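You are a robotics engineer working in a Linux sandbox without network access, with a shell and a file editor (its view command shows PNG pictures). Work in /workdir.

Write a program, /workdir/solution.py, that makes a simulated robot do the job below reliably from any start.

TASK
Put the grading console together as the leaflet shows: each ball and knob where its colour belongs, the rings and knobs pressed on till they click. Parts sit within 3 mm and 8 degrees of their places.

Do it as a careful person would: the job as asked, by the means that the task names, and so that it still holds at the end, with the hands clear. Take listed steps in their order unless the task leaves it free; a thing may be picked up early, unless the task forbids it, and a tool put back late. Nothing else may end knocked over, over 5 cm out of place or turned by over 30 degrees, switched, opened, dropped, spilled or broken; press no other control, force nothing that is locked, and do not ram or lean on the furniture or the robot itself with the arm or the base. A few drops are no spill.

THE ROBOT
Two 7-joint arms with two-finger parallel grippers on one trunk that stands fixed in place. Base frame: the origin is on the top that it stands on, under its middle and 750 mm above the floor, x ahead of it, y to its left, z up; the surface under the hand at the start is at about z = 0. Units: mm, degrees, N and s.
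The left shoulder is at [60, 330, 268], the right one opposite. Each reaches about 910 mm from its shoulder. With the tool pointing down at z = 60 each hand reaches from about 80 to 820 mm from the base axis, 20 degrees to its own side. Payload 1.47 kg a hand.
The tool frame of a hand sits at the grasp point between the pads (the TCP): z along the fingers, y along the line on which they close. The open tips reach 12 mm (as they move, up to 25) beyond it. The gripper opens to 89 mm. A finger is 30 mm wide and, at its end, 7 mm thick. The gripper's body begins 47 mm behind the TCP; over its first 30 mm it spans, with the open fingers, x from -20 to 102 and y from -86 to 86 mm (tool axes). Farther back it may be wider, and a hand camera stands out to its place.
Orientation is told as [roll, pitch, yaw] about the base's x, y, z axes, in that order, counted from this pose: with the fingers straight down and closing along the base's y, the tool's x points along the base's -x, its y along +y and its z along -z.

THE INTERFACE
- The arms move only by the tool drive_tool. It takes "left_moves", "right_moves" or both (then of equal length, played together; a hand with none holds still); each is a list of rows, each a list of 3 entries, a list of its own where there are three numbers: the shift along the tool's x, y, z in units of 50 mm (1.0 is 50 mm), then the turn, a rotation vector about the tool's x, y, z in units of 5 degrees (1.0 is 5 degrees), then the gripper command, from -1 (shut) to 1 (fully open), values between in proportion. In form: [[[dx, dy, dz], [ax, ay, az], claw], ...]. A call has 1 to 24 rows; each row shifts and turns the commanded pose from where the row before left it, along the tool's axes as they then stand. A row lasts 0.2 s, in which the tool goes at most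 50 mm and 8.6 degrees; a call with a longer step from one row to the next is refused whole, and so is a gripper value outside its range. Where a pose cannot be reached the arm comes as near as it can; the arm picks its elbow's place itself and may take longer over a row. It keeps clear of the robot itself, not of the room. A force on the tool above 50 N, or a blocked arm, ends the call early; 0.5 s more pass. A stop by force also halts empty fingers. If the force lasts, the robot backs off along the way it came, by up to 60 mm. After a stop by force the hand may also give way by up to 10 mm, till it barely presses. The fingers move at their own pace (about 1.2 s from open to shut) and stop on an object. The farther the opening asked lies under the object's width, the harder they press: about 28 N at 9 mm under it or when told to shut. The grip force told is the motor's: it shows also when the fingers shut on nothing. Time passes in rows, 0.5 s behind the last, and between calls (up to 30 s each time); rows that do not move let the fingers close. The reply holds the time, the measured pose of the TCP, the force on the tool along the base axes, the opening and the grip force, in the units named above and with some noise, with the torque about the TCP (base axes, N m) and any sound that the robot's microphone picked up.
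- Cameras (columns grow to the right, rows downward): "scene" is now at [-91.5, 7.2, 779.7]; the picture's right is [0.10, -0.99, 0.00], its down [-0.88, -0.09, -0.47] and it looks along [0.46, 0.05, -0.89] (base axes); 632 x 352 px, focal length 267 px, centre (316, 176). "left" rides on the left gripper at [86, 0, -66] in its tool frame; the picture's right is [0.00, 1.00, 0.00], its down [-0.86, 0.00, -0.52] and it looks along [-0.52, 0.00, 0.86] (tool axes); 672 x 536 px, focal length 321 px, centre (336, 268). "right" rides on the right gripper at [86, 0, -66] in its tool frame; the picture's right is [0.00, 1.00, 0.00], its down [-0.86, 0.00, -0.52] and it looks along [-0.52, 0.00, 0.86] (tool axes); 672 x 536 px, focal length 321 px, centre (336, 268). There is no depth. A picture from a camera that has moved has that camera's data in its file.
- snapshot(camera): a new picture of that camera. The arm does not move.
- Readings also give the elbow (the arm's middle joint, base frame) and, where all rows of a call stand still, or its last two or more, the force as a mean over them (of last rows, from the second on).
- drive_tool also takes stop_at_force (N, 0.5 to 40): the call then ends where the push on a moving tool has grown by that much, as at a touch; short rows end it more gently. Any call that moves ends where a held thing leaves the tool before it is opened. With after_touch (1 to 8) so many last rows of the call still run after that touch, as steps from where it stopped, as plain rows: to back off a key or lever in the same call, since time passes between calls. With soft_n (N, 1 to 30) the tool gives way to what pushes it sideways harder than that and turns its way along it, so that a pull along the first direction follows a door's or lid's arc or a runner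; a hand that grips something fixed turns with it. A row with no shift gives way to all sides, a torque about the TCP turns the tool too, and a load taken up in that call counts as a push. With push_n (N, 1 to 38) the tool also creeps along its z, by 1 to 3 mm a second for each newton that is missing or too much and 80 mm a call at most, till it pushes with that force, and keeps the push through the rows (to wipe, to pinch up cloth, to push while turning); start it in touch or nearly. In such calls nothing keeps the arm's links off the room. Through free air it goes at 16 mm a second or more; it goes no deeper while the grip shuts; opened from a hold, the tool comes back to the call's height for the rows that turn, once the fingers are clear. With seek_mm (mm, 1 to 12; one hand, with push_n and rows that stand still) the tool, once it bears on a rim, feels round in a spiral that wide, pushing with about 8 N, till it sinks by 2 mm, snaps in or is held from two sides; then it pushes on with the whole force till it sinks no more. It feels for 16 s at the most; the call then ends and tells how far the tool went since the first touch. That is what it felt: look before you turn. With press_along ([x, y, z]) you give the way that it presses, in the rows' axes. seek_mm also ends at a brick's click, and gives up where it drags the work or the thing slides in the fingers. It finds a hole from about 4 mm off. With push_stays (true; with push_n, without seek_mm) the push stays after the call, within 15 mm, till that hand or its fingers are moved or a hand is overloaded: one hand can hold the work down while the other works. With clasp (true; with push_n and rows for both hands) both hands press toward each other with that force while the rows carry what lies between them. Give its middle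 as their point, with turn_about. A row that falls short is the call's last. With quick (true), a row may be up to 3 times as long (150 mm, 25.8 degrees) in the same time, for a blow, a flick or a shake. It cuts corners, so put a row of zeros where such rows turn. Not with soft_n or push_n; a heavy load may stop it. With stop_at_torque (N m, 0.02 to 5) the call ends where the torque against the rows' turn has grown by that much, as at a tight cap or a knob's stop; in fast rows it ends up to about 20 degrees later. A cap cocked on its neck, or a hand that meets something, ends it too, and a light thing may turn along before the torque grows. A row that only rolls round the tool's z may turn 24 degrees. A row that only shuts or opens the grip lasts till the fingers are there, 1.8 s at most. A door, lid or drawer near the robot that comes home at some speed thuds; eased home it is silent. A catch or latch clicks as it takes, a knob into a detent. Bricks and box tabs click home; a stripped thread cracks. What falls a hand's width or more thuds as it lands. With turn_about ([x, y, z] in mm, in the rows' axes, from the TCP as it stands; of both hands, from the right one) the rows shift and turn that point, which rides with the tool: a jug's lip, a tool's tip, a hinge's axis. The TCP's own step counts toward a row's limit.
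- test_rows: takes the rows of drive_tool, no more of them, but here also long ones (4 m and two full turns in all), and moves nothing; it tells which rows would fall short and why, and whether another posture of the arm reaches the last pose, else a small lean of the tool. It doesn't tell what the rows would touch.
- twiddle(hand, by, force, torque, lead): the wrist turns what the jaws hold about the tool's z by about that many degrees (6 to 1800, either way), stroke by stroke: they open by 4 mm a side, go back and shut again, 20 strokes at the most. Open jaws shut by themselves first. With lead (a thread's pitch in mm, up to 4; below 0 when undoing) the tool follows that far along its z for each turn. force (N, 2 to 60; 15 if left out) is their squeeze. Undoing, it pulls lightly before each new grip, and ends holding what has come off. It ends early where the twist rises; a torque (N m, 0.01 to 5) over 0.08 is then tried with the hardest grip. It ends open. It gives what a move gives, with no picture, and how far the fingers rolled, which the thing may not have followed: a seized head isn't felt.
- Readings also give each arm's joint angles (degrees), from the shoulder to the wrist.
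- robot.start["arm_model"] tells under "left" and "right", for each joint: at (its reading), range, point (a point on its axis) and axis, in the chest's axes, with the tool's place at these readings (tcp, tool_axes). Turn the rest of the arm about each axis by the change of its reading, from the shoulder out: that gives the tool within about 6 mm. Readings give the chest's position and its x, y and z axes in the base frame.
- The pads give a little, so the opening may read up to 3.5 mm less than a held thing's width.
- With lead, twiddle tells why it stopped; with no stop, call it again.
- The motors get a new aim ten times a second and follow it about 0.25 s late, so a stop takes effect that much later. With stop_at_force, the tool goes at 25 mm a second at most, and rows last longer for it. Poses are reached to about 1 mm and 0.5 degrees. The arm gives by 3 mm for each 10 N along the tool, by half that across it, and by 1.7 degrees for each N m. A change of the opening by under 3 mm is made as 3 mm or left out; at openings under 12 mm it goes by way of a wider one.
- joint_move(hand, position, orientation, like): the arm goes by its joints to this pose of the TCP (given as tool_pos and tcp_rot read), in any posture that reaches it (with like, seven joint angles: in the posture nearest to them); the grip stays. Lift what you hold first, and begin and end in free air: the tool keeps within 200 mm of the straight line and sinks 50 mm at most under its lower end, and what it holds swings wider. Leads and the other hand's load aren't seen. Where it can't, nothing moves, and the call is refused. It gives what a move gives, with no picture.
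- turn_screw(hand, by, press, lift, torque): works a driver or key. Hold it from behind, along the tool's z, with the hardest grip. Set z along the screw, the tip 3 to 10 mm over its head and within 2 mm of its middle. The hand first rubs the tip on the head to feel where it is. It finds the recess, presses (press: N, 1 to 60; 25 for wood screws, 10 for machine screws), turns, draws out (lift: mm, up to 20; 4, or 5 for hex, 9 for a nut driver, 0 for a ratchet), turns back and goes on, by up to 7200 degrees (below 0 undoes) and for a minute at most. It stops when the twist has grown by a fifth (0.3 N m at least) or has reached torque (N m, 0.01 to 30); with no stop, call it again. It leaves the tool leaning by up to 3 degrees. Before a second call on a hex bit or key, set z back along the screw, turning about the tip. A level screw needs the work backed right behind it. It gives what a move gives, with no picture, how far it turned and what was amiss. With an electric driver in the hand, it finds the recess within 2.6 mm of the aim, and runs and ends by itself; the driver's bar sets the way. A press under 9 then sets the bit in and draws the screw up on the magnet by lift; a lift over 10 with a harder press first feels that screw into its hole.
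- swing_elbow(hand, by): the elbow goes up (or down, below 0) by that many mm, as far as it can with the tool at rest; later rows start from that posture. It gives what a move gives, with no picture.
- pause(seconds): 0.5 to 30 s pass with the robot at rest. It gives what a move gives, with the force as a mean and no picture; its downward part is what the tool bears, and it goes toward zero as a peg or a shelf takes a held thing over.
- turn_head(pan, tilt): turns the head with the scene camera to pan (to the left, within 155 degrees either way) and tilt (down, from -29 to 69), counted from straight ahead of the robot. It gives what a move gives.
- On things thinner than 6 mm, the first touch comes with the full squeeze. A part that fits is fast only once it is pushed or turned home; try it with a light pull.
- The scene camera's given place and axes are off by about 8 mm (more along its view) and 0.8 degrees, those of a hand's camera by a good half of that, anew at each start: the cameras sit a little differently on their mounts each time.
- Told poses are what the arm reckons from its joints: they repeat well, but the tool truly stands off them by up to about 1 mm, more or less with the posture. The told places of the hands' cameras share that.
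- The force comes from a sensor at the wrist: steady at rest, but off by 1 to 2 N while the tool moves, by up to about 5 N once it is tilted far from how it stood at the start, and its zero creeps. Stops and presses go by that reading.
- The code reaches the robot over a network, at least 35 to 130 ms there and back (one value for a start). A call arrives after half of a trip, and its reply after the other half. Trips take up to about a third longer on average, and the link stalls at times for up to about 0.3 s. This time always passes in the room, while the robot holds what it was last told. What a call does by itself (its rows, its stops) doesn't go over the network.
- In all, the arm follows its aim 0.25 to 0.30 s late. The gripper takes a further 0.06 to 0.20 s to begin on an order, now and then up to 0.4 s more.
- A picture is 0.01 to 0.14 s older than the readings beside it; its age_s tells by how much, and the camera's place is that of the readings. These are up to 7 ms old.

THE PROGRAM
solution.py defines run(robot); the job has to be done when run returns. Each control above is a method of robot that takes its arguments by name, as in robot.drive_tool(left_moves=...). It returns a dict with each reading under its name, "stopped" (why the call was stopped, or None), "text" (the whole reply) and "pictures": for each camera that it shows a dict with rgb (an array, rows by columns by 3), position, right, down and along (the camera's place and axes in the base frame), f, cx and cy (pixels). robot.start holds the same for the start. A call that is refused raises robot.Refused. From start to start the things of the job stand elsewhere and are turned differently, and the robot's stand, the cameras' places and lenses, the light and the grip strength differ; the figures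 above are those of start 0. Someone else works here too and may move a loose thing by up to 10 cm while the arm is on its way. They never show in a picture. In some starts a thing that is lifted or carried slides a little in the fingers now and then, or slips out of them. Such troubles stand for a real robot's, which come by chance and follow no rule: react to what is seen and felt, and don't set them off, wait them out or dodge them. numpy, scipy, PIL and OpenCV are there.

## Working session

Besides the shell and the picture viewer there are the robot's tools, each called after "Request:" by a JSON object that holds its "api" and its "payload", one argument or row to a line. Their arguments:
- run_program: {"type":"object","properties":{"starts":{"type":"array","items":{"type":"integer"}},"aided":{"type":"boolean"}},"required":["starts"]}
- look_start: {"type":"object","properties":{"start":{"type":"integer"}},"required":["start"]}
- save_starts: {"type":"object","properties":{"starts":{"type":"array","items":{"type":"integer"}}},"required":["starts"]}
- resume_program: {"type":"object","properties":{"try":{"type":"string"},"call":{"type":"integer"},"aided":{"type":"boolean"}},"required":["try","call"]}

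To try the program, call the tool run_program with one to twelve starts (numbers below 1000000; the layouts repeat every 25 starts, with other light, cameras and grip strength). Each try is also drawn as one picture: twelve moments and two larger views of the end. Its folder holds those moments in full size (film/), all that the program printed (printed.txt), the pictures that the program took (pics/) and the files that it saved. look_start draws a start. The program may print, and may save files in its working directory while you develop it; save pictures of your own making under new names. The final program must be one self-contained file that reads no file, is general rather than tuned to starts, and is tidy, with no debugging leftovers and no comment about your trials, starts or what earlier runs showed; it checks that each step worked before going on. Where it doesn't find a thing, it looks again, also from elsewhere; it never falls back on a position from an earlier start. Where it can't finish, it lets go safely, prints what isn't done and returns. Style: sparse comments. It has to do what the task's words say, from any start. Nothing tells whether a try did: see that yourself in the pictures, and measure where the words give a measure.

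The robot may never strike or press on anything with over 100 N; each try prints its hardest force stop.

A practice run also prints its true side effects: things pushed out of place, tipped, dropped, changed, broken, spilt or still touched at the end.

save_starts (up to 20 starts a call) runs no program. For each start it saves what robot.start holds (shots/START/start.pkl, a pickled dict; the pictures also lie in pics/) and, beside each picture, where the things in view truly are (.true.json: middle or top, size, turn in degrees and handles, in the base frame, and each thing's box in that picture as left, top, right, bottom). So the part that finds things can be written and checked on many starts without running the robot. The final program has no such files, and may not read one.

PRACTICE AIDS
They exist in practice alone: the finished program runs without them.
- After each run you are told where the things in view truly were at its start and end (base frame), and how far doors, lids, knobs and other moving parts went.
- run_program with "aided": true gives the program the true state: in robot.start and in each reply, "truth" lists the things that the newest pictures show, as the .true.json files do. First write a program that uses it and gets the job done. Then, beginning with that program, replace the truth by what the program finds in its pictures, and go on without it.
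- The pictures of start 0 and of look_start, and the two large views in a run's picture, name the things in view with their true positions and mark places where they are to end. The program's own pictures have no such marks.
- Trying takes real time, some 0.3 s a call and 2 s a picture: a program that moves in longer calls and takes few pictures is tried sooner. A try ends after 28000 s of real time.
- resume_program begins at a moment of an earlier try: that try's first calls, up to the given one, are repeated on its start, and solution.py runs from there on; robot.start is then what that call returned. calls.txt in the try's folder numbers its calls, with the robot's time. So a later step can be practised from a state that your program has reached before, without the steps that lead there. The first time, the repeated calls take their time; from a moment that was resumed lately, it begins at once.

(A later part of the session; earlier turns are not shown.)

```bash
cd /workdir; cat src/e_job.py; cat dev/extra.py; cat dev/ld.py; cat dev/lg.sh; cat dev/ed.py; diff dev/aid.py dev/extra.py
```

```text
class Job:
    def __init__(self, robot):
        self.robot = robot
        self.arms = [Arm(robot, 'left'), Arm(robot, 'right')]
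        self.bench = Bench([arm.shoulder for arm in self.arms])
        self.planner = Planner(self.arms, self.bench)
        self.last_seen = None
        self.misses = 0

    @property
    def arm(self):
        return self.planner.active

    def go(self, plan):
        if plan is None:
            raise Setback('no hand can get there')
        if plan.arm is not self.arm:
            self.arm.park(self.bench)
            self.planner.active = plan.arm
        try:
            plan.arm.travel(plan.hover, plan.joints, self.bench)
        except Refusal:
            self.planner.failed.append((plan.arm, plan.pose))
            raise

    def look_at(self, target, distance, sights=FROM_ABOVE, arms=None):
        """A picture of the target, or None if no camera gets to see it."""
        for _ in range(3):
            plan = self.planner.view(target, distance, sights, arms)
            if plan is None:
                return None
            try:
                self.go(plan)
                return self.arm.look()
            except Refusal:
                continue

    def find_console(self):
        for arm in self.arms:
            arm.park(self.bench)
        for pan, tilt in ((0, 60), (35, 55), (-35, 55), (0, 42)):
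            self.robot.turn_head(pan=pan, tilt=tilt)
            for guess in console_guesses(View(self.robot.snapshot(camera='scene')['pictures']['scene'])):
                self.bench.frame = guess
                view = self.look_at(guess.to_base([*SOCKETS[1], PLATE_TOP]), 300)
                frame, score = fit_console(view, self.bench, 40) if view else (None, 0)
                if score > 0.4:
                    self.bench.frame = Frame.flat(*frame.origin[:2], frame.yaw)
                    return view
        raise Setback('the console was not found')

    def calibrate_hand(self, arm, views):
        """Finds how the hand's camera sits on its mount, from looks at the console from several sides."""
        yaws = [arm.pose.yaw for _ in views]
        sightings = [(view, fit_console(view, self.bench, 12)[0]) for view in views]
        for distance in (300, 170, 190, 220, 260)[len(views):]:
            sights = [(cost + 40 * sum(abs(wrap(yaw - used)) < 85 for used in yaws), yaw, tilt)
                      for cost, yaw, tilt in FROM_ABOVE]
            view = self.look_at(self.bench.frame.to_base([*SOCKETS[1], PLATE_TOP]), distance, sights, [arm])
            frame, score = fit_console(view, self.bench, 14) if view else (None, 0)
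            if score > 0.4:
                yaws.append(arm.pose.yaw)
                sightings.append((view, frame))
            if len(sightings) == 3:
                break
        if len(sightings) < 2:
            raise Setback(f'the {arm.name} camera did not get a clear look at the console')
        arm.mount, self.bench.frame = calibrate(sightings, self.bench)
        arm.white = light_cast([view for view, _ in sightings], self.bench.frame)

    def get_ready(self):
        view = self.find_console()
        first = self.arm
        for arm in sorted(self.arms, key=lambda arm: arm is not first):
            self.calibrate_hand(arm, [view] if arm is first else [])
            for spot in self.bench.frame.to_base(SURVEY):
                if arm is min(self.arms, key=lambda other: norm(spot - other.shoulder)):
                    self.scan(self.look_at(spot, 290, arms=[arm]))
        self.bench.seats = ([Seat(BALL, c, s) for c, s in zip(BALL_ORDER, SOCKETS)]
                            + [Seat(RING, 'silver', s) for s in SOCKETS]
                            + [Seat(KNOB, c, s) for c, s in zip(KNOB_ORDER, SHAFTS)])

    def scan(self, view):
        """Brings the list of loose parts up to date with a picture; gives those that it shows."""
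        if view is None:
            return []
        found, kept = find_parts(view, self.bench), []
        for old in self.bench.parts:
            new = next((p for p in found if p.overlaps(old)), None)
            if new is None:
                rim = hull_points(old)
                plain = view.sees(rim).all() and not self.bench.hides(rim + 2 * UP, view.eye).any()
                if not (plain and norm(old.centre - view.eye) < max(old.distance - 40, 260)):
                    kept.append(old)
            elif new.distance > max(old.distance + 30, 260) and new.score < old.score + 0.15:
                found.remove(new)
                kept.append(old)
            elif old.way_known and new.kind is old.kind and abs(new.axis @ old.axis) > 0.9:
                new.axis, new.way_known = new.axis * np.sign(new.axis @ old.axis), True
        self.bench.parts = kept + found
        return found

    def find(self, seat):
        """The loose parts for this seat; looks round, from where it was last seen, till there is one."""
        spots = list(self.bench.frame.to_base(SURVEY + WIDER_SURVEY))
        if self.last_seen is not None:
            spots.sort(key=lambda spot: norm(spot - self.last_seen))
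            spots.insert(0, self.last_seen * [1, 1, 0] + 20 * UP)
        looks = [(spot, 290, FROM_ABOVE) for spot in spots] + [(spot, 230, FROM_ASIDE) for spot in spots[:10]]
        while not any(map(seat.takes, self.bench.parts)):
            if not looks:
                raise Missing('it is nowhere to be seen')
            self.scan(self.look_at(*looks.pop(0)))
        return [part for part in self.bench.parts if seat.takes(part)]

    def tell_ends(self, knob):
        """Points a lying knob's axis away from the end with the hole."""
        contrasts = {}
        for side in (1, -1):
            sights = [(0.1 * abs(off) + 0.1 * abs(tilt - 48), heading(-side * knob.axis) + off, tilt)
                      for off in (0, -20, 20, -35, 35) for tilt in (48, 38, 28)]
            view = self.look_at(knob.centre + side * KNOB.height / 2 * knob.axis, 205, sights)
            if view:
                seen = fit_resting(view, knob, 4.0, self.bench)
                if seen.score < 0.35:
                    self.scan(view)
                    raise Setback('it no longer lies as it did')
                contrasts[side] = bore_contrast(view, seen)
        if not contrasts:
            raise Setback('neither of its ends can be seen')
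        knob.axis = knob.axis * (1 if contrasts.get(-1, BORE_CONTRAST) > contrasts.get(1, BORE_CONTRAST) else -1)
        knob.way_known = True

    def line_up(self, seat):
        """Hovers over the part for this seat and gives the plan to grasp it."""
        parts = self.find(seat)
        best = max(p.score for p in parts)
        part = min(parts, key=lambda p: (p.score < best - 0.2, norm(p.centre - seat.part(self.bench.frame).centre)))
        fresh = False
        for _ in range(5):
            self.last_seen = part.centre
            if part.lying and not part.way_known:
                self.tell_ends(part)
                fresh = False
            plan = self.planner.grasp(part, seat)
            if plan is None:
                self.scan(self.look_at(part.centre, 200))
                raise Setback('there is no room to grasp it')
            if fresh and plan.at_hand():
                return part, plan
            self.go(plan)
            self.arm.grip(plan.width)
            view = self.arm.look()
            seen = [p for p in self.scan(view) if seat.takes(p)]
            if not seen:
                self.bench.parts = [p for p in self.bench.parts if p is not part]
                raise Setback('it is not where it was')
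            part, fresh = min(seen, key=lambda p: norm(p.centre - self.last_seen)), True
            if part.kind is KNOB and part.upright and bore_contrast(view, part) > BORE_CONTRAST:
                part.axis = -UP
        raise Setback('the hand could not be lined up with it')

    def fetch(self, seat):
        part, plan = self.line_up(seat)
        arm, size = self.arm, plan.held.across
        arm.grip(plan.width)
        arm.line(plan.pose.shifted(30 * UP * (part.centre[2] < 40) + 15 * UP))
        arm.feel(plan.pose, 6, step=4)
        if norm(arm.pose.origin - plan.pose.origin) > 3.5:
            self.planner.failed.append((arm, plan.pose))
            raise Setback('the hand met something on its way down')
        arm.grip(size - 12)
        if not size - 4.5 < arm.width < size + 2:
            arm.grip(plan.width)
            raise Setback('the fingers did not close on it')
        self.bench.parts.remove(part)
        held = arm.pose.part_to_local(part)
        squared = [0, 1, 0] if abs(held.axis[1]) > 0.7 else [1, 0, 1]
        arm.held = replace(held, centre=held.centre * [1, 0, 1], axis=unit(held.axis * squared))
        if part.kind is BALL:
            arm.held.axis = -UP
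        self.misses = 0
        arm.rise(CARRY_HEIGHT)

    def deliver(self, seat):
        """Carries the held part to its seat, or to a free spot if it has to be gripped anew."""
        arm, view = self.arm, None
        for _ in range(5):
            seating = self.misses < 2 and self.planner.seating(arm, arm.held, seat)
            plan = seating or self.planner.set_down(arm.held, seat)
            if view and plan and plan.at_hand():
                return self.insert(seat, plan, view) if seating else self.set_down(plan)
            self.go(plan)
            view = arm.look()
            arm.held = fit_held(view, arm.pose, arm.held)
            if not seating:
                self.scan(view)
        raise Setback('no place was found to let go of it')

    def set_down(self, plan):
        arm = self.arm
        arm.line(plan.pose.shifted(25 * UP))
        arm.feel(plan.pose.shifted(-1.0 * UP), 4, step=2)
        if arm.pose.origin[2] > plan.pose.origin[2] + 5:
            self.planner.failed.append((arm, plan.pose))
            raise Setback('the spot to set it down was not free')
        self.release(plan.width)

    def release(self, width):
        arm = self.arm
        part, arm.held = arm.pose.part_to_base(arm.held), None
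        arm.grip(width)
        self.last_seen = part.centre
        arm.rise(CARRY_HEIGHT)

    def insert(self, seat, plan, view):
        arm = self.arm
        frame, score = fit_console(view, self.bench, 4)
        goal = plan.pose
        if score > 0.35:
            goal = goal.shifted(seat.part(frame).centre - seat.part(self.bench.frame).centre)
        arm.clicked = False
        above = goal.shifted((15 if seat.kind is KNOB else 12) * UP)
        arm.line(above)
        if norm((arm.pose.origin - above.origin)[:2]) > 0.35:
            arm.line(above)
        arm.feel(goal.shifted(-(0 if seat.kind is BALL else 2) * UP), 7, step=1.2)
        if seat.kind is KNOB and arm.pose.origin[2] > goal.origin[2] + 4.5:
            arm.drive([(np.zeros(3), np.zeros(3))] * 6, push_n=8, seek_mm=4, press_along=(-UP @ arm.pose.axes).tolist())
        if arm.pose.origin[2] > goal.origin[2] + 4.5:
            self.misses += 1
            raise Setback('it did not slide onto its seat')
        seat.filled = True
        self.release(plan.width)
        seat.clicked = arm.clicked

    def secure(self, seat):
        """Checks that the part sits on its seat, and presses it home if it has to click."""
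        plan = self.planner.pressing(seat)
        self.go(plan)
        arm, expected = self.arm, seat.part(self.bench.frame)
        view = arm.look()
        part = fit_seated(view, expected)
        if not is_seated(view, part, expected):
            seat.filled = seat.clicked = False
            self.last_seen = expected.centre
            self.scan(view)
            raise Setback('it is not on its seat')
        if seat.kind is not BALL:
            touch = plan.pose.shifted((part.centre - expected.centre) * [1, 1, 0])
            arm.grip(plan.width)
            arm.clicked = seat.clicked
            for force in (24, 32, 40):
                arm.line(touch.shifted(4 * UP))
                arm.feel(touch.shifted(-19 * UP), force, step=1.0)
                if arm.clicked:
                    break
            arm.rise(CARRY_HEIGHT)
            seat.clicked = arm.clicked
            if not seat.clicked:
                self.planner.failed.append((arm, plan.pose))
                raise Setback('it did not click')
        seat.done = True

    def complete(self, seat):
        self.last_seen, setbacks = None, 0
        for _ in range(16):
            try:
                if self.arm.held:
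                    self.deliver(seat)
                elif seat.filled:
                    self.secure(seat)
                else:
                    self.fetch(seat)
            except Setback as setback:
                print(f'{seat}: {setback}')
                setbacks += 1
                if isinstance(setback, Slip):
                    self.last_seen = setback.part.centre
                    self.arm.call('pause', seconds=1.5)
                if isinstance(setback, Missing) or setbacks > 6:
                    break
                with suppress(Setback):
                    self.arm.rise(CARRY_HEIGHT)
            if seat.done:
                break
        self.let_go(seat)

    def let_go(self, seat):
        """Leaves the hand empty and lifted."""
        arm = self.arm
        with suppress(Setback):
            if arm.held:
                self.misses = 2
                self.deliver(seat)
        with suppress(Setback):
            if arm.held:
                arm.feel(arm.pose.shifted(-arm.pose.origin[2] * UP), 4)
                self.release(arm.held.across + 12)
            arm.rise(CARRY_HEIGHT)

    def inspect(self):
        """Looks over the console and reopens the seats whose part is not seen in place."""
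        view = self.look_at(self.bench.frame.to_base([0, 0, PLATE_TOP]), 240)
        for seat in self.bench.seats:
            expected = seat.part(self.bench.frame)
            if seat.done and not (view and is_seated(view, fit_seated(view, expected), expected)):
                seat.done = False

    def assemble(self):
        self.get_ready()
        for round_ in range(3):
            for seat in self.bench.seats:
                beneath = [s for s in self.bench.seats if s.spot == seat.spot and s.kind is BALL and s is not seat]
                if not seat.done and all(s.done for s in beneath):
                    self.complete(seat)
            if round_ == 0:
                self.inspect()
            if all(seat.done for seat in self.bench.seats):
                break


def run(robot):
    job = Job(robot)
    try:
        job.assemble()
    except Setback as setback:
        print(f'Stopped: {setback}')
    with suppress(Setback):
        job.arm.park(job.bench)
    left = [str(seat) for seat in job.bench.seats if not seat.done] if job.bench.seats else ['the whole console']
    print('Not done: ' + '; '.join(left) if left else 'The console is put together.')
import pickle as _pk, time as _tm, traceback as _tb, copy as _cp, sys as _sys
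_LOG, _LOOKS, _JOB = [], [], []
def _r(v, n=1): return np.round(np.asarray(v, float), n).tolist()
def _p(p): return f'{p.colour} {p.kind.name} {_r(p.centre)} {_r(p.axis, 2)} s{p.score:.2f}'
def _d(p): return dict(kind=p.kind.name, centre=p.centre.copy(), axis=p.axis.copy(), colour=p.colour, score=p.score, distance=p.distance)
def _log(*a): _LOG.append(' '.join(map(str, a)))
_print = print
def print(*a): _log('!!', *a); _print(f'[{_CALLS[0]}]', *a)
_CALLS = [0]; _TRUTH = [None]; _T0 = _tm.time()
class _Abort(Exception): pass
class _Spy:
    def __init__(s, robot): s._r = robot; s.start = robot.start; s.Refused = robot.Refused
    def __getattr__(s, n):
        def f(**k):
            if _CALLS[0] > 480 or sum(l.startswith('!!') for l in _LOG) > 13: raise _Abort()
            r = getattr(s._r, n)(**k); _CALLS[0] += 1
            if n == 'snapshot': _TRUTH[0] = r.get('truth')
            h = k.get('hand') or ('left' if 'left_moves' in k else 'right' if 'right_moves' in k else None)
            if h:
                _log(f' {_CALLS[0]} t{r["clock"]} {n[:5]} {h[0]}', {a: b for a, b in k.items() if a in ('stop_at_force', 'seek_mm')} or '', r[h + '_tool_pos'], r[h + '_tcp_rot'], 'F', r[h + '_ft_force'], 'w', r[h + '_grip_width'],
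                     _r(r[h + '_joint angles'], 0) if n == 'joint_move' else '', (r['stopped'] or '')[:110], r.get('heard', ''))
            return r
        return f
def _look(self, f=Arm.look):
    v = f(self); b = _JOB[0].bench; why = _sys._getframe(1).f_code.co_name
    if why == 'look_at': why = _sys._getframe(2).f_code.co_name
    _LOOKS.append(dict(call=_CALLS[0], arm=self.name, why=why, pose=(self.pose.origin, self.pose.axes), width=float(self.width), mount=self.mount, white=self.white,
                       frame=(*b.frame.origin[:2], b.frame.yaw), parts=[_d(p) for p in b.parts], filled=[s.filled for s in b.seats], held=self.held and _d(self.held), truth=_TRUTH[0]))
    _log(f' {_CALLS[0]} LOOK {why}'); return v
Arm.look = _look
def _wrap(name, show):
    f = globals()[name]
    def g(*a):
        t = _tm.process_time(); r = f(*a); _log('   ', name, show(r, *a), f'{_tm.process_time() - t:.1f}s'); return r
    globals()[name] = g
#AID
_wrap('find_parts', lambda r, *a: ' | '.join(map(_p, r)))
_wrap('fit_held', lambda r, v, t, h: f'{_p(h)} -> {_p(r)}')
_wrap('fit_seated', lambda r, v, e: f'{_r(r.centre - e.centre)} {_p(r)}')
_wrap('fit_console', lambda r, v, b, s: f'{_r(r[0].origin - b.frame.origin, 2)} {r[0].yaw - b.frame.yaw:.2f} s{r[1]:.2f}')
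_wrap('calibrate', lambda r, *a: f'{_r(r[0], 2)} {_r(r[1].origin, 2)} {r[1].yaw:.2f}')
_wrap('bore_contrast', lambda r, *a: f'{r:.3f}')
def _go(self, plan, f=Job.go):
    if plan: _log('  PLAN', _sys._getframe(1).f_code.co_name, plan.arm.name, f'cost {plan.cost:.1f}', _r(plan.pose.origin), _r(plan.joints, 0), plan.width, _p(plan.held) if plan.held else '')
    f(self, plan)
Job.go = _go
def _complete(self, seat, f=Job.complete): _log('====', seat); f(self, seat)
Job.complete = _complete
def _init(self, robot, f=Job.__init__): _JOB[:] = [self]; f(self, robot)
Job.__init__ = _init
def run(robot, f=run):
    t = _tm.time(), _tm.process_time()
    try: f(_Spy(robot))
    except _Abort: _print('ABORTED')
    except Exception: _print(_tb.format_exc()[-1200:])
    finally:
        open('log.txt', 'w').write('\n'.join(_LOG)); _pk.dump(_LOOKS, open('looks.pkl', 'wb'))
        _print(f'calls {_CALLS[0]} looks {len(_LOOKS)} seeks {sum("seek_mm" in l for l in _LOG)} real {_tm.time() - t[0]:.0f} cpu {_tm.process_time() - t[1]:.0f}')
import os; os.environ['OMP_NUM_THREADS']=os.environ['OPENBLAS_NUM_THREADS']='1'
import sys,pickle,json,glob,time; sys.path.insert(0,'/workdir/dev')
from core import *
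import core
cv2.setNumThreads(1)
KINDS=dict(ball=BALL,ring=RING,knob=KNOB)
def part(d): return Part(KINDS[d['kind']],d['centre'].copy(),d['axis'].copy(),d['colour'],d['score'],d['distance'])
def looks(run):
    L=pickle.load(open(f'/workdir/runs/{run}/looks.pkl','rb'))
    files=sorted([f for f in glob.glob(f'/workdir/runs/{run}/pics/*.png') if 'scene' not in f and not os.path.basename(f).startswith('000')],key=lambda f:int(os.path.basename(f).split('_')[0]))
    if len(files)!=len(L): print('mismatch',run,len(files),len(L))
    for l,f in zip(L,files): l['file']=f; l['run']=run
    return L
def picture(f):
    j=json.load(open(f[:-4]+'.json')); j['rgb']=cv2.imread(f)[...,::-1].copy(); return j
def view(l):
    v=View(picture(l['file']),l['mount'],l['white']); v.mask_gripper(Frame(*l['pose']),l['width'],1 if l['mount'].any() else 18); return v
def bench(l):
    b=Bench([(60,330,268),(60,-330,268)]); b.frame=Frame.flat(*l['frame']); b.parts=[part(p) for p in l['parts']]
    if l['filled']:
        b.seats=([Seat(BALL, c, s) for c, s in zip(BALL_ORDER, SOCKETS)]+[Seat(RING, 'silver', s) for s in SOCKETS]+[Seat(KNOB, c, s) for c, s in zip(KNOB_ORDER, SHAFTS)])
        for s,f in zip(b.seats,l['filled']): s.filled=f
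    return b
def crop(v,c,size=45,out=160,label='',parts=()):
    uv=v.project(np.array(c,float)); s=size*v.f/max((np.array(c)-v.eye)@v.axes[:,2],30); k=out/s
    M=np.array([[k,0,out/2-k*uv[0]],[0,k,out/2-k*uv[1]]]); im=cv2.warpAffine(v.rgb.astype(np.uint8),M,(out,out),flags=cv2.INTER_CUBIC)
    for p in parts:
        for q in v.project(outline(p,v.eye)[0]): cv2.circle(im,tuple(int(x) for x in M@[*q,1]),0,(255,0,255),-1)
    for i,t in enumerate(label.split('\n')): cv2.putText(im,t,(2,10+11*i),0,.36,(0,0,0),2); cv2.putText(im,t,(2,10+11*i),0,.36,(255,255,0),1)
    return im
def sheet(ims,cols=8,f='/workdir/dev/t.png'):
    ims=list(ims); ims+=[np.zeros_like(ims[0])]*(-len(ims)%cols)
    cv2.imwrite(f,np.vstack([np.hstack(ims[i:i+cols]) for i in range(0,len(ims),cols)])[...,::-1])
def true_parts(l):
    T=l['truth']; T=T['things'] if isinstance(T,dict) else T; out=[]
    for t in T:
        n,c=t['name'],np.array(t['centre'],float)
        k=RING if 'ring' in n else BALL if 'trackball' in n else KNOB if 'knob' in n else None
        if k is None: continue
        p=Part(k,c,colour='silver' if k is RING else n.split()[0]); p.tilt=t['tilt']; p.yaw=t['yaw']; p.box=t.get('box')
        if k is KNOB and 50<t['tilt']<130: p.axis=level(t['yaw']+90.)
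        out.append(p)
    return out
def runs(pat): return sorted(os.path.basename(r) for r in glob.glob('/workdir/runs/'+pat))
#!/bin/bash
# usage: lg.sh run range [keep find_parts]
sed -n "$2" runs/$1/log.txt | { [ -n "$3" ] && cat || grep -v 'find_parts'; } | sed 's/stopped in row \([0-9]*\).*was asked; the commanded pose[ a-z]*/STOP\1/; s/\[-\?0.0, -\?0.0, 1.0\]/UP/g; s/\[-\?0.0, -\?0.0, -1.0\]/DN/g; s/{.stop_at_force.: \([0-9]*\)}/f\1/; s/\.0\([],]\)/\1/g; s/, /,/g; s/ 0.0s$//' | cut -c1-${4:-170}
def sub(f,a,b,n=1):
    s=open(f).read(); assert s.count(a)>=1,(f,a); open(f,'w').write(s.replace(a,b) if n==0 else s.replace(a,b,n))
def between(f,a,b,new):
    s=open(f).read(); i=s.index(a); j=s.index(b,i) if b else len(s); open(f,'w').write(s[:i]+new+s[j:])
g,v,c,d,e=['/workdir/src/'+n for n in ('a_geometry.py','b_vision.py','c_arm.py','d_plan.py','e_job.py')]
36,55c36
< def find_parts(view, bench):
<     out = []
<     T = _TRUTH[0]; T = T['things'] if isinstance(T, dict) else T
<     for t in T:
<         n, c = t['name'], np.array(t['centre'], float)
<         if 'ring' in n:
<             p = bench.resting_ring(c[:2]); p.colour = 'silver'
<             if t['tilt'] < 3: p = Part(RING, c - .4 * UP, colour='silver')
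<         elif 'trackball' in n: p = Part(BALL, c, colour=n.split()[0])
<         elif 'knob' in n:
<             p = Part(KNOB, c, colour=n.split()[0])
<             if 50 < t['tilt'] < 130: p.axis = level(t['yaw'] + 90.)
<             else: p.centre[2] -= .5
<         else: continue
<         if any(f.kind is p.kind and norm(f.centre - c) < 8 for f in bench.fitted()) or p.centre[2] > 75: continue
<         if view.sees(hull_points(p)).mean() < .6 or norm(c - view.eye) > 480 or bench.hides(c[None] + 5 * UP, view.eye)[0]: continue
<         q = fit_resting(view, p, 2.0, bench)
<         if q.score > .35 and norm(q.centre - p.centre) < 3: p = q
<         p.score = .8; p.distance = norm(c - view.eye); out.append(p)
<     return out
---
> #AID
```

```bash
cd /workdir; for r in runs/010_*; do echo "== $r"; grep -n '^!!' $r/log.txt | cut -c1-130 | head -16; done; ls runs/010_start102; ls runs/010_start102/pics | head -5
```

```text
== runs/010_start100
167:!! silver ring at y = 108 on the console: no place was found to let go of it
195:!! silver ring at y = 108 on the console: no place was found to let go of it
221:!! silver ring at y = 108 on the console: no place was found to let go of it
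247:!! silver ring at y = 108 on the console: no place was found to let go of it
275:!! silver ring at y = 108 on the console: no place was found to let go of it
303:!! silver ring at y = 108 on the console: no place was found to let go of it
322:!! silver ring at y = 108 on the console: no hand can get there
333:!! silver ring at y = 0 on the console: it is not where it was
338:!! silver ring at y = 0 on the console: it is not where it was
345:!! silver ring at y = 0 on the console: it is not where it was
348:!! silver ring at y = 0 on the console: joint_move was refused: it found no way there; nothing moved
350:!! silver ring at y = 0 on the console: joint_move was refused: it found no way there; nothing moved
601:!! The console is put together.
== runs/010_start101
230:!! red knob at y = 128 on the console: the fingers did not close on it
437:!! The console is put together.
== runs/010_start102
200:!! silver ring at y = -108 on the console: it slipped out of the fingers
221:!! silver ring at y = -108 on the console: it did not slide onto its seat
230:!! silver ring at y = -108 on the console: it did not slide onto its seat
257:!! silver ring at y = -108 on the console: it slipped out of the fingers
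263:!! silver ring at y = -108 on the console: it is not where it was
268:!! silver ring at y = -108 on the console: it is not where it was
273:!! silver ring at y = -108 on the console: it is not where it was
394:!! green knob at y = 64 on the console: it is not on its seat
450:!! blue knob at y = 0 on the console: it is not on its seat
477:!! blue knob at y = 0 on the console: it is not on its seat
657:!! silver ring at y = -108 on the console: it did not slide onto its seat
684:!! silver ring at y = -108 on the console: no place was found to let go of it
712:!! silver ring at y = -108 on the console: no place was found to let go of it
738:!! silver ring at y = -108 on the console: no place was found to let go of it
== runs/010_start104
220:!! red knob at y = 128 on the console: the hand met something on its way down
298:!! blue knob at y = 0 on the console: joint_move was refused: it found no way there; nothing moved
300:!! blue knob at y = 0 on the console: joint_move was refused: it found no way there; nothing moved
442:!! The console is put together.
== runs/010_start106
444:!! The console is put together.
== runs/010_start112
300:!! blue knob at y = 0 on the console: the fingers did not close on it
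477:!! The console is put together.
== runs/010_start113
138:!! silver ring at y = 108 on the console: the fingers did not close on it
387:!! yellow knob at y = -64 on the console: it slipped out of the fingers
495:!! The console is put together.
== runs/010_start116
139:!! silver ring at y = 108 on the console: there is no room to grasp it
148:!! silver ring at y = 108 on the console: there is no room to grasp it
157:!! silver ring at y = 108 on the console: there is no room to grasp it
166:!! silver ring at y = 108 on the console: there is no room to grasp it
176:!! silver ring at y = 108 on the console: there is no room to grasp it
181:!! silver ring at y = 108 on the console: there is no room to grasp it
186:!! silver ring at y = 108 on the console: there is no room to grasp it
192:!! silver ring at y = 0 on the console: there is no room to grasp it
197:!! silver ring at y = 0 on the console: there is no room to grasp it
202:!! silver ring at y = 0 on the console: there is no room to grasp it
211:!! silver ring at y = 0 on the console: there is no room to grasp it
216:!! silver ring at y = 0 on the console: there is no room to grasp it
221:!! silver ring at y = 0 on the console: there is no room to grasp it
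226:!! silver ring at y = 0 on the console: there is no room to grasp it
== runs/010_start118
246:!! green knob at y = 64 on the console: it no longer lies as it did
251:!! green knob at y = 64 on the console: it no longer lies as it did
256:!! green knob at y = 64 on the console: it no longer lies as it did
261:!! green knob at y = 64 on the console: it no longer lies as it did
266:!! green knob at y = 64 on the console: it no longer lies as it did
271:!! green knob at y = 64 on the console: it no longer lies as it did
276:!! green knob at y = 64 on the console: it no longer lies as it did
440:!! green knob at y = 64 on the console: it no longer lies as it did
445:!! green knob at y = 64 on the console: it no longer lies as it did
450:!! green knob at y = 64 on the console: it no longer lies as it did
455:!! green knob at y = 64 on the console: it no longer lies as it did
460:!! green knob at y = 64 on the console: it no longer lies as it did
465:!! green knob at y = 64 on the console: it no longer lies as it did
534:!! The console is put together.
== runs/010_start120
138:!! silver ring at y = 108 on the console: it slipped out of the fingers
460:!! white knob at y = -128 on the console: it slipped out of the fingers
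514:!! green knob at y = 64 on the console: it is not on its seat
553:!! The console is put together.
== runs/010_start122
418:!! The console is put together.
== runs/010_start124
216:!! silver ring at y = -108 on the console: the fingers did not close on it
479:!! The console is put together.
calls.txt
film
film.png
log.txt
looks.pkl
pics
printed.txt
solution.py
000_left.json
000_left.png
000_right.json
000_right.png
000_scene.json
```

View /workdir/start0/pics/000_scene.png

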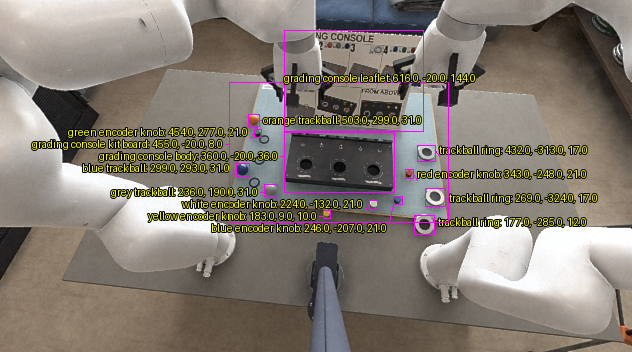

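```bash
cd /workdir; dev/lg.sh 010_start102 '183,275p' 1 200
```

```text
    fit_seated [0.7,0.3,-1.5] silver ring [330.5,-20.4,52.3] [0.01,0,1] s0.76
 117 t170.8 drive r  [329.9,-20.7,126.9] [-0.1,0.2,-0.5] F [0.1,0.2,-0.6] w 43.2   
 118 t171.8 drive r  [331.1,-20.8,87.1] [0.2,-0.1,0] F [0.1,0.2,0] w 43.2   
 119 t175.5 drive r f24 [331.3,-20,82.2] [-0.2,0.2,-0.3] F [0.1,0.4,-0.4] w 44.1  STOP16
 120 t176.5 drive r  [330.4,-20.4,115.7] [0,0.1,-0.2] F [0,0.1,-0.5] w 44.1   
==== silver ring at y = -108 on the console
  PLAN line_up right cost 3.8 [467.4,-373.6,31.7] [-14,1,0,134,23,52,-134] 75.0 silver ring [-4,0,18] DN s0.80
 121 t178.7 joint r  [466.7,-373.7,124.3] [4.5,17.6,-74.4] F [0.4,0.2,-0.3] w 44.1 [11,1,-25,134,23,52,-134]  
 122 t180.1 drive r  [466.7,-373.4,124.3] [4.5,17.6,-74.3] F [0.4,0.2,-0.3] w 75.3   
 123 LOOK line_up
    find_parts silver ring [468.7,-370.6,12.7] [-0.01,-0.32,0.95] s0.80
 124 t181.4 drive r  [468.3,-376.8,76.3] [5.6,18.2,-74.3] F [0.1,0.3,-0.3] w 75.3   
 125 t184.4 drive r f6 [470,-377,30.9] [5.7,18.2,-73.8] F [0,-0.3,-0.2] w 75.3   
 126 t185.8 drive r  [469.8,-377.1,30.9] [5.6,18.2,-73.8] F [0.2,-0.2,0.2] w 58.5   
 127 t187.4 drive r  [468.9,-376.3,124] [5.8,18.1,-73.9] F [0.2,-0.2,-1.1] w 58.5   
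  PLAN deliver right cost 3.3 [329.7,-128.7,73.2] [37,-15,0,153,0,43,-143] 70.0 silver ring [0.6,-0,19.4] DN s0.80
 128 t188.9 joint r  [344,-140,116.8] [0.3,0.9,-6.6] F [0,-0.5,-0.3] w 47.1 [35,-14,-1,152,1,43,-140] stopped (right hand): the held thing left the tool; the commanded pose is now the measured one 
!! silver ring at y = -108 on the console: it slipped out of the fingers
  PLAN look_at right cost 3.0 [435.1,-330.5,220.7] [-6,-6,0,123,10,78,-150] 0.0 
 130 t193.1 joint r  [434.6,-330.7,221] [0,18.2,-40.1] F [0.4,-0.3,-0.2] w 47.1 [-5,-6,-2,123,10,78,-150]  
 131 LOOK find
    find_parts silver ring [407.2,-242.3,16.5] UP s0.80
  PLAN line_up right cost 3.4 [407.2,-242.3,34.5] [14,-11,0,149,-0,42,-91] 75.0 silver ring [0,0,18] DN s0.80
 132 t195.3 joint r  [407.3,-241.8,115.4] [0,-0.2,-75.1] F [0.2,0.1,-0.4] w 47.1 [14,-11,0,149,-0,42,-90]  
 133 t196.6 drive r  [407.3,-241.9,115.3] [0,-0.2,-75.1] F [0.2,0.1,-0.4] w 75.3   
 134 LOOK line_up
    find_parts silver ring [407,-242.9,16.5] UP s0.80
 135 t197.9 drive r  [406.6,-242.8,79.3] [-0.2,0.3,-75.1] F [0.3,0.3,-0.8] w 75.3   
 136 t201.0 drive r f6 [406.8,-242.9,35.3] [0,-0.1,-74.7] F [0.1,0.3,-0.2] w 75.3   
 137 t202.4 drive r  [406.8,-242.9,35.3] [0,-0.1,-74.7] F [-0.1,0.3,0.1] w 57.9   
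 138 t203.9 drive r  [406.2,-243,116.4] [0.2,-0.1,-74.7] F [0.2,0,-0.6] w 57.9   
  PLAN deliver right cost 3.4 [329.1,-128.7,72.6] [37,-16,0,153,-0,42,-143] 70.0 silver ring [-0,0,18.8] DN s0.80
 139 t205.8 joint r  [329.1,-128.4,116.4] [0.2,0.1,-0.2] F [0.1,0.2,-0.6] w 57.9 [36,-16,0,153,0,42,-143]  
 140 LOOK deliver
    fit_held silver ring [-0,0,18.8] DN s0.80 -> silver ring [-4.3,-0.5,18.9] [-0.13,-0,-0.99] s0.47 0.4s
    fit_console [0.95,0.01,0.15] 0.00 s0.70
 141 t207.2 drive r  [323.4,-128.1,83.9] [-0.3,-7.5,-0.3] F [0,0.2,-0.5] w 57.9   
 142 t209.7 drive r f7 [324.4,-128.3,78.7] [-0.3,-7.5,-0.3] F [0.6,0.2,1.1] w 57.9  STOP9
!! silver ring at y = -108 on the console: it did not slide onto its seat
 143 t210.7 drive r  [323.8,-128.3,115.4] [-0.3,-7.4,-0.4] F [0.1,0.2,-0.6] w 57.9   
  PLAN deliver right cost 0.0 [322.4,-128.2,72.3] [40,-20,0,159,-8,36,-134] 70.0 silver ring [-4.3,-0.5,18.9] [-0.13,-0,-0.99] s0.47
 144 t211.5 drive r  [322.4,-128.8,116] [0.2,-7.4,-0.4] F [-0.1,0.2,-0.5] w 57.9   
 145 LOOK deliver
    fit_held silver ring [-4.3,-0.5,18.9] [-0.13,-0,-0.99] s0.47 -> silver ring [-3.8,-0.4,17.3] [-0.07,-0.01,-1] s0.36 0.6s
    fit_console [1.04,-0.11,0.19] 0.00 s0.72
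 146 t213.2 drive r  [325,-128.2,83.7] [-0.3,-3.4,-0.4] F [0.1,0.2,-0.6] w 57.9   
 147 t215.5 drive r f7 [326.2,-127.9,78.9] [-0.3,-3.7,-0.4] F [0.6,0,0.8] w 57.9  STOP8
!! silver ring at y = -108 on the console: it did not slide onto its seat
 148 t216.4 drive r  [324.9,-128.3,114.1] [-0.3,-3.6,-0.4] F [0.1,0.2,-0.7] w 57.9   
  PLAN deliver right cost 10.3 [368.6,-298.8,35.5] [7,-23,0,161,-3,39,-149] 73.0 silver ring [-3.8,-0.4,17.3] [-0.07,-0.01,-1] s0.36
 149 t218.0 joint r  [368.6,-298.9,114.6] [0,-3.6,-22.5] F [-0.1,0.3,-0.5] w 57.9 [8,-23,-2,161,-4,39,-148]  
 150 LOOK deliver
    fit_held silver ring [-3.8,-0.4,17.3] [-0.07,-0.01,-1] s0.36 -> silver ring [-0.6,-0.9,14.4] [-0.09,0.01,-1] s0.40 0.6s
    find_parts silver ring [369,-299,16.5] UP s0.80
  PLAN deliver right cost 18.1 [391.5,-419.1,24.8] [-14,-16,0,156,-5,36,-145] 73.0 silver ring [-0.6,-0.9,14.4] [-0.09,0.01,-1] s0.40
 151 t220.0 joint r  [391.7,-419.3,112.1] [-0.2,-5.4,-44.9] F [0,0.4,-0.4] w 57.9 [-13,-16,-1,156,-5,36,-145]  
 152 LOOK deliver
    fit_held silver ring [-0.6,-0.9,14.4] [-0.09,0.01,-1] s0.40 -> silver ring [-1.2,-1.2,14.8] [-0.09,0,-1] s0.40 0.4s
    find_parts silver ring [392,-420,5.5] UP s0.80
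  PLAN deliver right cost 21.0 [471.2,-299.5,35.8] [5,-3,0,143,-4,36,-149] 73.0 silver ring [-1.2,-1.2,14.8] [-0.09,0,-1] s0.40
 153 t221.3 drive r  [390.9,-419.6,115] [0,-5.2,-45] F [0,0.3,-0.5] w 57.9   
 154 t222.5 joint r  [471.6,-298.5,112.5] [-0.1,-5.1,-22.2] F [0,0.4,-0.7] w 57.9 [-2,-3,7,143,-4,36,-150]  
 155 LOOK deliver
    fit_held silver ring [-1.2,-1.2,14.8] [-0.09,0,-1] s0.40 -> silver ring [-0.3,-1.3,14.5] [-0.09,0.01,-1] s0.40 0.3s
    find_parts silver ring [472,-299,16.5] UP s0.80
  PLAN deliver right cost 22.1 [134,101.8,24.8] [82,3,0,134,-8,42,-92] 73.0 silver ring [-0.3,-1.3,14.5] [-0.09,0.01,-1] s0.40
 156 t223.8 drive r  [471.2,-299.5,114.5] [0,-5.1,-22.4] F [0,0.2,-0.6] w 57.9   
 157 t226.3 joint r  [133.4,102.3,112.8] [0.1,-5.4,0.1] F [0.2,0.1,-0.5] w 57.9 [74,4,9,134,-9,42,-91]  
 158 LOOK deliver
    fit_held silver ring [-0.3,-1.3,14.5] [-0.09,0.01,-1] s0.40 -> silver ring [-1.9,-1.3,15.9] [-0.06,0,-1] s0.43 0.4s
    find_parts silver ring [134,102,5.5] UP s0.80 | blue knob [149.9,-87.5,9.5] UP s0.80 | yellow knob [236.2,-96.8,20.5] UP s0.80
  PLAN deliver right cost 17.4 [137.8,1.6,24.4] [76,-12,0,150,2,45,29] 73.0 silver ring [-1.9,-1.3,15.9] [-0.06,0,-1] s0.43
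 159 t227.6 drive r  [134,102.2,114.9] [0.1,-5.4,0.1] F [0.1,0,-0.5] w 57.9   
 160 t230.2 joint r  [140.7,37.3,116.5] [0,-4.1,-85.1] F [0,0.4,-0.2] w 47.1 [71,-5,7,142,-1,47,-16] stopped (right hand): the held thing left the tool; the commanded pose is now the measured one 
!! silver ring at y = -108 on the console: it slipped out of the fingers
  PLAN line_up right cost 3.1 [369,-299,34.5] [6,-21,0,158,-0,43,-24] 75.0 silver ring [0,0,18] DN s0.80
 162 t234.6 joint r  [368.9,-299.3,115.7] [0.1,0.2,-150] F [0,0.1,-0.2] w 47.1 [6,-21,-0,158,-0,43,-24]  
 163 t235.9 drive r  [368.8,-299,115.6] [0.1,0.2,-150] F [0.1,0.1,-0.2] w 75.3   
 164 LOOK line_up
    find_parts white knob [165.3,-159.1,11] [-0.99,-0.11,0] s0.80
!! silver ring at y = -108 on the console: it is not where it was
  PLAN line_up right cost 3.1 [472,-299,34.5] [4,-1,0,138,-0,43,-11] 75.0 silver ring [0,0,18] DN s0.80
 165 t238.2 joint r  [471.3,-299.1,115.4] [-0.1,0,-164.9] F [0,0.2,-0.3] w 75.3 [4,-1,1,138,0,43,-11]  
 166 LOOK line_up
    find_parts red knob [179,-301,11] [1,0.05,0] s0.80 | blue knob [151,-86,9.5] UP s0.80 | yellow knob [237,-95,20.5] UP s0.80
!! silver ring at y = -108 on the console: it is not where it was
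  PLAN line_up right cost 3.0 [392,-420,23.5] [-15,-14,0,152,-0,42,-15] 75.0 silver ring [0,0,18] DN s0.80
 167 t239.6 joint r  [390.2,-420.4,115.1] [-0.3,0.2,-179.8] F [-0.1,0.2,-0.3] w 74.7 [-14,-14,-1,152,0,42,-16]  
 168 LOOK line_up
    find_parts white knob [166.1,-159.5,11] [-0.99,-0.14,0] s0.80
!! silver ring at y = -108 on the console: it is not where it was
==== red knob at y = 128 on the console
  PLAN look_at right cost 3.2 [233.8,-301.8,134] [6,-25,0,156,3,78,4] 0.0 
```

```bash
cd /workdir; dev/lg.sh 010_start102 '360,396p;420,480p' '' 180
```

```text
 224 t327.3 drive l  [404.1,107.1,135.5] [-0.1,-0.1,-0.4] F [-0.4,-1,-0.2] w 33.3   
 225 LOOK secure
    fit_seated [1.3,1.4,-0.4] red knob [405,108.2,60.4] UP s0.73
 226 t328.8 drive l  [403.8,106.7,135.2] [-0.1,0,-0.3] F [-0.3,-1,-0.2] w 0.0   
 227 t329.8 drive l  [405,108.4,98.8] [-0.1,0,-0.3] F [-0.3,-1,-0.1] w 0.0   
 228 t333.5 drive l f24 [405.2,108,93.9] [0,0,-0.3] F [-1.1,-0.6,1.5] w 0.0  STOP16
 229 t334.5 drive l  [404.9,108.3,115.9] [-0.1,-0.1,-0.3] F [-0.2,-0.9,0] w 0.0   
==== green knob at y = 64 on the console
  PLAN line_up left cost 3.0 [483.5,-6.6,40.2] [38,20,0,109,-0,51,-142] 38.0 green knob [0,0,19.7] DN s0.80
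 230 t336.0 joint l  [483.6,-6.9,121.2] [0,0.3,-0.2] F [-0.4,-0.7,-0.1] w 0.0 [39,20,-0,109,0,51,-142]  
 231 t337.4 drive l  [483.5,-6.7,121.2] [0,-0.2,-0.2] F [-0.4,-0.9,0.1] w 38.1   
 232 LOOK line_up
    bore_contrast 0.013
 233 t338.8 drive l  [485.3,-5.9,85.4] [-0.1,0.2,0.3] F [-0.2,-1.1,0] w 38.1   
 234 t341.8 drive l f6 [485.2,-5.5,39.5] [-0.1,0.2,-0.2] F [-0.3,-1,0] w 38.1   
 235 t343.1 drive l  [485.3,-5.2,39.4] [-0.1,0.2,-0.2] F [-0.4,-1.1,0.4] w 21.6   
 236 t344.7 drive l  [484.5,-5.3,120.6] [0.3,0.1,-0.2] F [-0.4,-0.8,-0.1] w 21.6   
  PLAN deliver left cost 3.0 [403.4,42.8,79.7] [40,5,0,131,0,45,-141] 33.0 green knob [0.1,-0,18.9] DN s0.80
 237 t346.1 joint l  [403.2,43.2,120.2] [-0.2,0.2,-0.2] F [-0.3,-0.8,0] w 21.6 [37,4,3,131,0,45,-140]  
 238 LOOK deliver
    fit_held green knob [0.1,-0,18.9] DN s0.80 -> green knob [-0.9,0.6,20.2] DN s0.50
    fit_console [0,0,0] 0.00 s0.00
 239 t347.0 drive l  [403.1,41.6,96.6] [-0.2,0.1,-0.6] F [-0.2,-0.9,0] w 21.6   
 240 t347.8 drive l  [402.3,43.2,95.9] [-0.2,0.2,-0.1] F [-0.3,-1,0] w 21.6   
 241 t350.4 drive l f7 [402.5,42.1,89.3] [-0.2,0.2,-0.2] F [-0.4,-0.5,0.5] w 21.6  STOP10
 242 t355.8 drive l {'seek_mm': 4} [405.7,44.6,79] [-0.2,0.8,-0.5] F [-1.1,-1.4,1.6] w 21.6  stopped in row 6 (left hand): it sank and bears again,or is held from two sides; the co
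 243 t356.8 drive l  [405.6,44.7,78.9] [-0.1,0.8,-0.5] F [-0.5,-0.7,0] w 33.6   
 244 t357.8 drive l  [405.6,44.4,117.4] [-0.2,0.8,-0.5] F [-0.4,-0.8,-0.2] w 33.6   
  PLAN secure left cost 0.0 [403.2,42.8,94.7] [40,3,0,130,-0,47,-140] 0  knob [0,0,33.9] DN s0.00
 245 t358.6 drive l  [403.1,42.9,135.2] [-0.2,-0.2,-0.5] F [-0.5,-0.8,-0.2] w 33.6   
 246 LOOK secure
    fit_seated [2.5,1.8,-0.6] green knob [405.7,44.6,60.2] [-0,0.01,1] s0.58
!! green knob at y = 64 on the console: it is not on its seat
  PLAN line_up left cost 0.0 [405.5,44.6,80.2] [40,5,0,131,-0,45,-140] 38.0 green knob [0,0,19.7] DN s0.80
 247 t359.7 drive l  [405.6,44.6,121.1] [0.4,-0.1,0.1] F [-0.4,-0.7,0] w 33.6   
 264 t381.2 drive l  [404.9,44.8,98.5] [-0.1,0,-0.3] F [-0.5,-0.8,0.2] w 0.0   
 265 t384.7 drive l f24 [405.5,44.6,93.9] [-0.1,0,-0.3] F [-0.5,-0.8,0.6] w 0.0  STOP15
 266 t385.7 drive l  [405,44.9,116.2] [-0.2,0,-0.3] F [-0.6,-0.9,-0.1] w 0.0   
==== blue knob at y = 0 on the console
  PLAN line_up left cost 3.3 [150.2,-87.2,29.2] [78,1,0,135,-0,44,-162] 38.0 blue knob [0,0,19.7] DN s0.80
 267 t387.6 joint l  [149.5,-86.8,121.4] [-0.1,-0.1,-60.3] F [-0.8,-1,0.1] w 0.0 [50,1,28,135,-0,44,-162]  
 268 t389.1 drive l  [150.6,-86.7,121] [-0.2,-0.1,-59.8] F [-0.6,-0.9,0] w 38.1   
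 269 LOOK line_up
    bore_contrast 0.005
 270 t390.6 drive l  [152.8,-87.6,74] [0.1,0.3,-60.3] F [-0.6,-0.9,0.2] w 38.1   
 271 t393.6 drive l f6 [152.7,-86.6,30.2] [-0.1,-0.2,-59.8] F [-0.6,-1.1,0.2] w 38.1   
 272 t395.0 drive l  [152.7,-86.6,30.2] [-0.1,-0.2,-59.8] F [-0.7,-1,0.3] w 21.6   
 273 t396.6 drive l  [153,-86.5,121.7] [-0.2,-0.1,-59.8] F [-0.7,-1,-0.3] w 21.6   
  PLAN deliver left cost 3.2 [402.5,-21.2,81.5] [46,12,0,121,-0,47,-134] 33.0 blue knob [-0.3,0,20.7] DN s0.80
 274 t398.0 joint l  [403.5,-21,121.9] [-0.1,-0.3,-0.2] F [-0.3,-0.8,0.2] w 21.6 [44,12,2,121,-1,47,-134]  
 275 LOOK deliver
    fit_held blue knob [-0.3,0,20.7] DN s0.80 -> blue knob [-1.7,0.6,22.1] [-0.01,0,-1] s0.54
    fit_console [3.78,0.37,0.77] 0.00 s0.94
 276 t398.9 drive l  [404,-21.3,99.1] [-0.1,-0.2,-0.4] F [-0.5,-0.9,0] w 21.6   
 277 t399.7 drive l  [404.6,-21.1,98.8] [0.4,-0.2,-0.4] F [-0.7,-1.1,-0.1] w 21.6   
 278 t402.7 drive l f7 [405.4,-21.7,91.3] [-0.2,-0.3,-0.4] F [-0.5,-1.3,0.5] w 21.6  STOP12
 279 t407.9 drive l {'seek_mm': 4} [404.8,-19.1,81.7] [-0.9,-0.1,-0.6] F [-0.9,-0.8,1.5] w 21.6  stopped in row 6 (left hand): it sank and bears again,or is held from two sides; th
 280 t408.9 drive l  [404.7,-19.1,81.6] [-0.9,-0.1,-0.6] F [-0.6,-0.9,0] w 33.3   
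 281 t409.9 drive l  [404.6,-19.6,117] [-0.9,-0.1,-0.6] F [-0.7,-1.1,0.2] w 33.3   
  PLAN secure left cost 0.0 [402.8,-21.2,94.7] [46,10,0,120,-0,49,-135] 0  knob [0,0,33.9] DN s0.00
 282 t410.8 drive l  [402.9,-21.1,135.9] [0,0,-0.5] F [-0.4,-1.3,0.1] w 33.3   
 283 LOOK secure
    fit_seated [2.8,2,-0.8] blue knob [405.6,-19.1,60] UP s0.66
!! blue knob at y = 0 on the console: it is not on its seat
  PLAN line_up left cost 0.0 [405.3,-19.1,80.2] [45,12,0,121,-0,47,-135] 38.0 blue knob [0,0,19.7] DN s0.80
 284 t412.0 drive l  [405.8,-18.8,121.2] [0,0,0] F [-0.2,-1.1,-0.1] w 33.3   
 285 t413.0 drive l  [405.7,-18.6,120.8] [0,0,0] F [-0.5,-1.1,0] w 38.1   
 286 LOOK line_up
    bore_contrast 0.017
 287 t414.1 drive l  [405.2,-19.4,95.3] [0,0,0] F [-0.5,-1.2,0.2] w 38.1   
 288 t415.5 drive l f6 [405.4,-19,79.4] [0.1,0.1,0.1] F [-0.6,-1.2,-0.1] w 38.1   
 289 t416.9 drive l  [405.3,-19.5,79.9] [0,0,0] F [-0.6,-2,0.4] w 21.3   
 290 t418.0 drive l  [405,-19,121] [0,0.1,0] F [-0.7,-1.2,-0.2] w 21.3   
  PLAN deliver left cost 0.0 [402.8,-21.2,80.2] [46,12,0,121,-0,47,-135] 33.0 blue knob [-0,0,19.4] DN s0.80
 291 t418.8 drive l  [402.2,-21.6,120.8] [0,-0.4,-0.4] F [-0.6,-1,-0.1] w 21.3   
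 292 LOOK deliver
    fit_held blue knob [-0,0,19.4] DN s0.80 -> blue knob [-1.3,0.5,20.4] DN s0.57
    fit_console [4.04,0.27,0.79] 0.00 s0.94
 293 t419.8 drive l  [406.1,-21.3,97.2] [0,0.3,-0.3] F [-0.6,-1.1,0.3] w 21.3   
 294 t420.6 drive l  [405.9,-20.8,96.7] [0,-0.3,-0.2] F [-0.8,-1.2,0] w 21.3   
 295 t423.4 drive l f7 [405.2,-20.4,88] [0.1,0.2,-0.2] F [-1,-0.7,0.6] w 21.3  STOP11
 296 t426.2 drive l {'seek_mm': 4} [405.1,-19.9,79.7] [-0.1,0.1,-0.3] F [-0.8,-1,1] w 21.3  stopped in row 6 (left hand): it sank and bears again,or is held from two sides; the com
 297 t427.3 drive l  [405.2,-19.9,79.6] [-0.1,0.1,-0.3] F [-0.5,-1.3,0.1] w 33.3   
 298 t428.3 drive l  [405,-19.4,116.7] [-0.2,-0.1,-0.3] F [-0.8,-1.1,0] w 33.3   
  PLAN secure left cost 0.0 [402.8,-21.2,94.7] [46,10,0,120,-0,49,-135] 0  knob [0,0,33.9] DN s0.00
 299 t429.1 drive l  [403.1,-21.3,135.2] [-0.1,0,-0.3] F [-1,-1.1,0.2] w 33.3   
 300 LOOK secure
    fit_seated [2.6,1.5,-0.2] blue knob [405.4,-19.7,60.6] [-0.01,0,1] s0.60
!! blue knob at y = 0 on the console: it is not on its seat
  PLAN line_up left cost 0.0 [405.5,-19.7,80.2] [45,12,0,121,-0,47,-135] 38.0 blue knob [0,0,19.7] DN s0.80
 301 t430.3 drive l  [406.2,-20.2,122] [-0.2,0,-0.3] F [-0.7,-1.2,0.3] w 33.3   
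 302 t431.3 drive l  [406.1,-20.2,121.9] [-0.2,0,-0.3] F [-0.6,-1.1,0.3] w 38.1   
```

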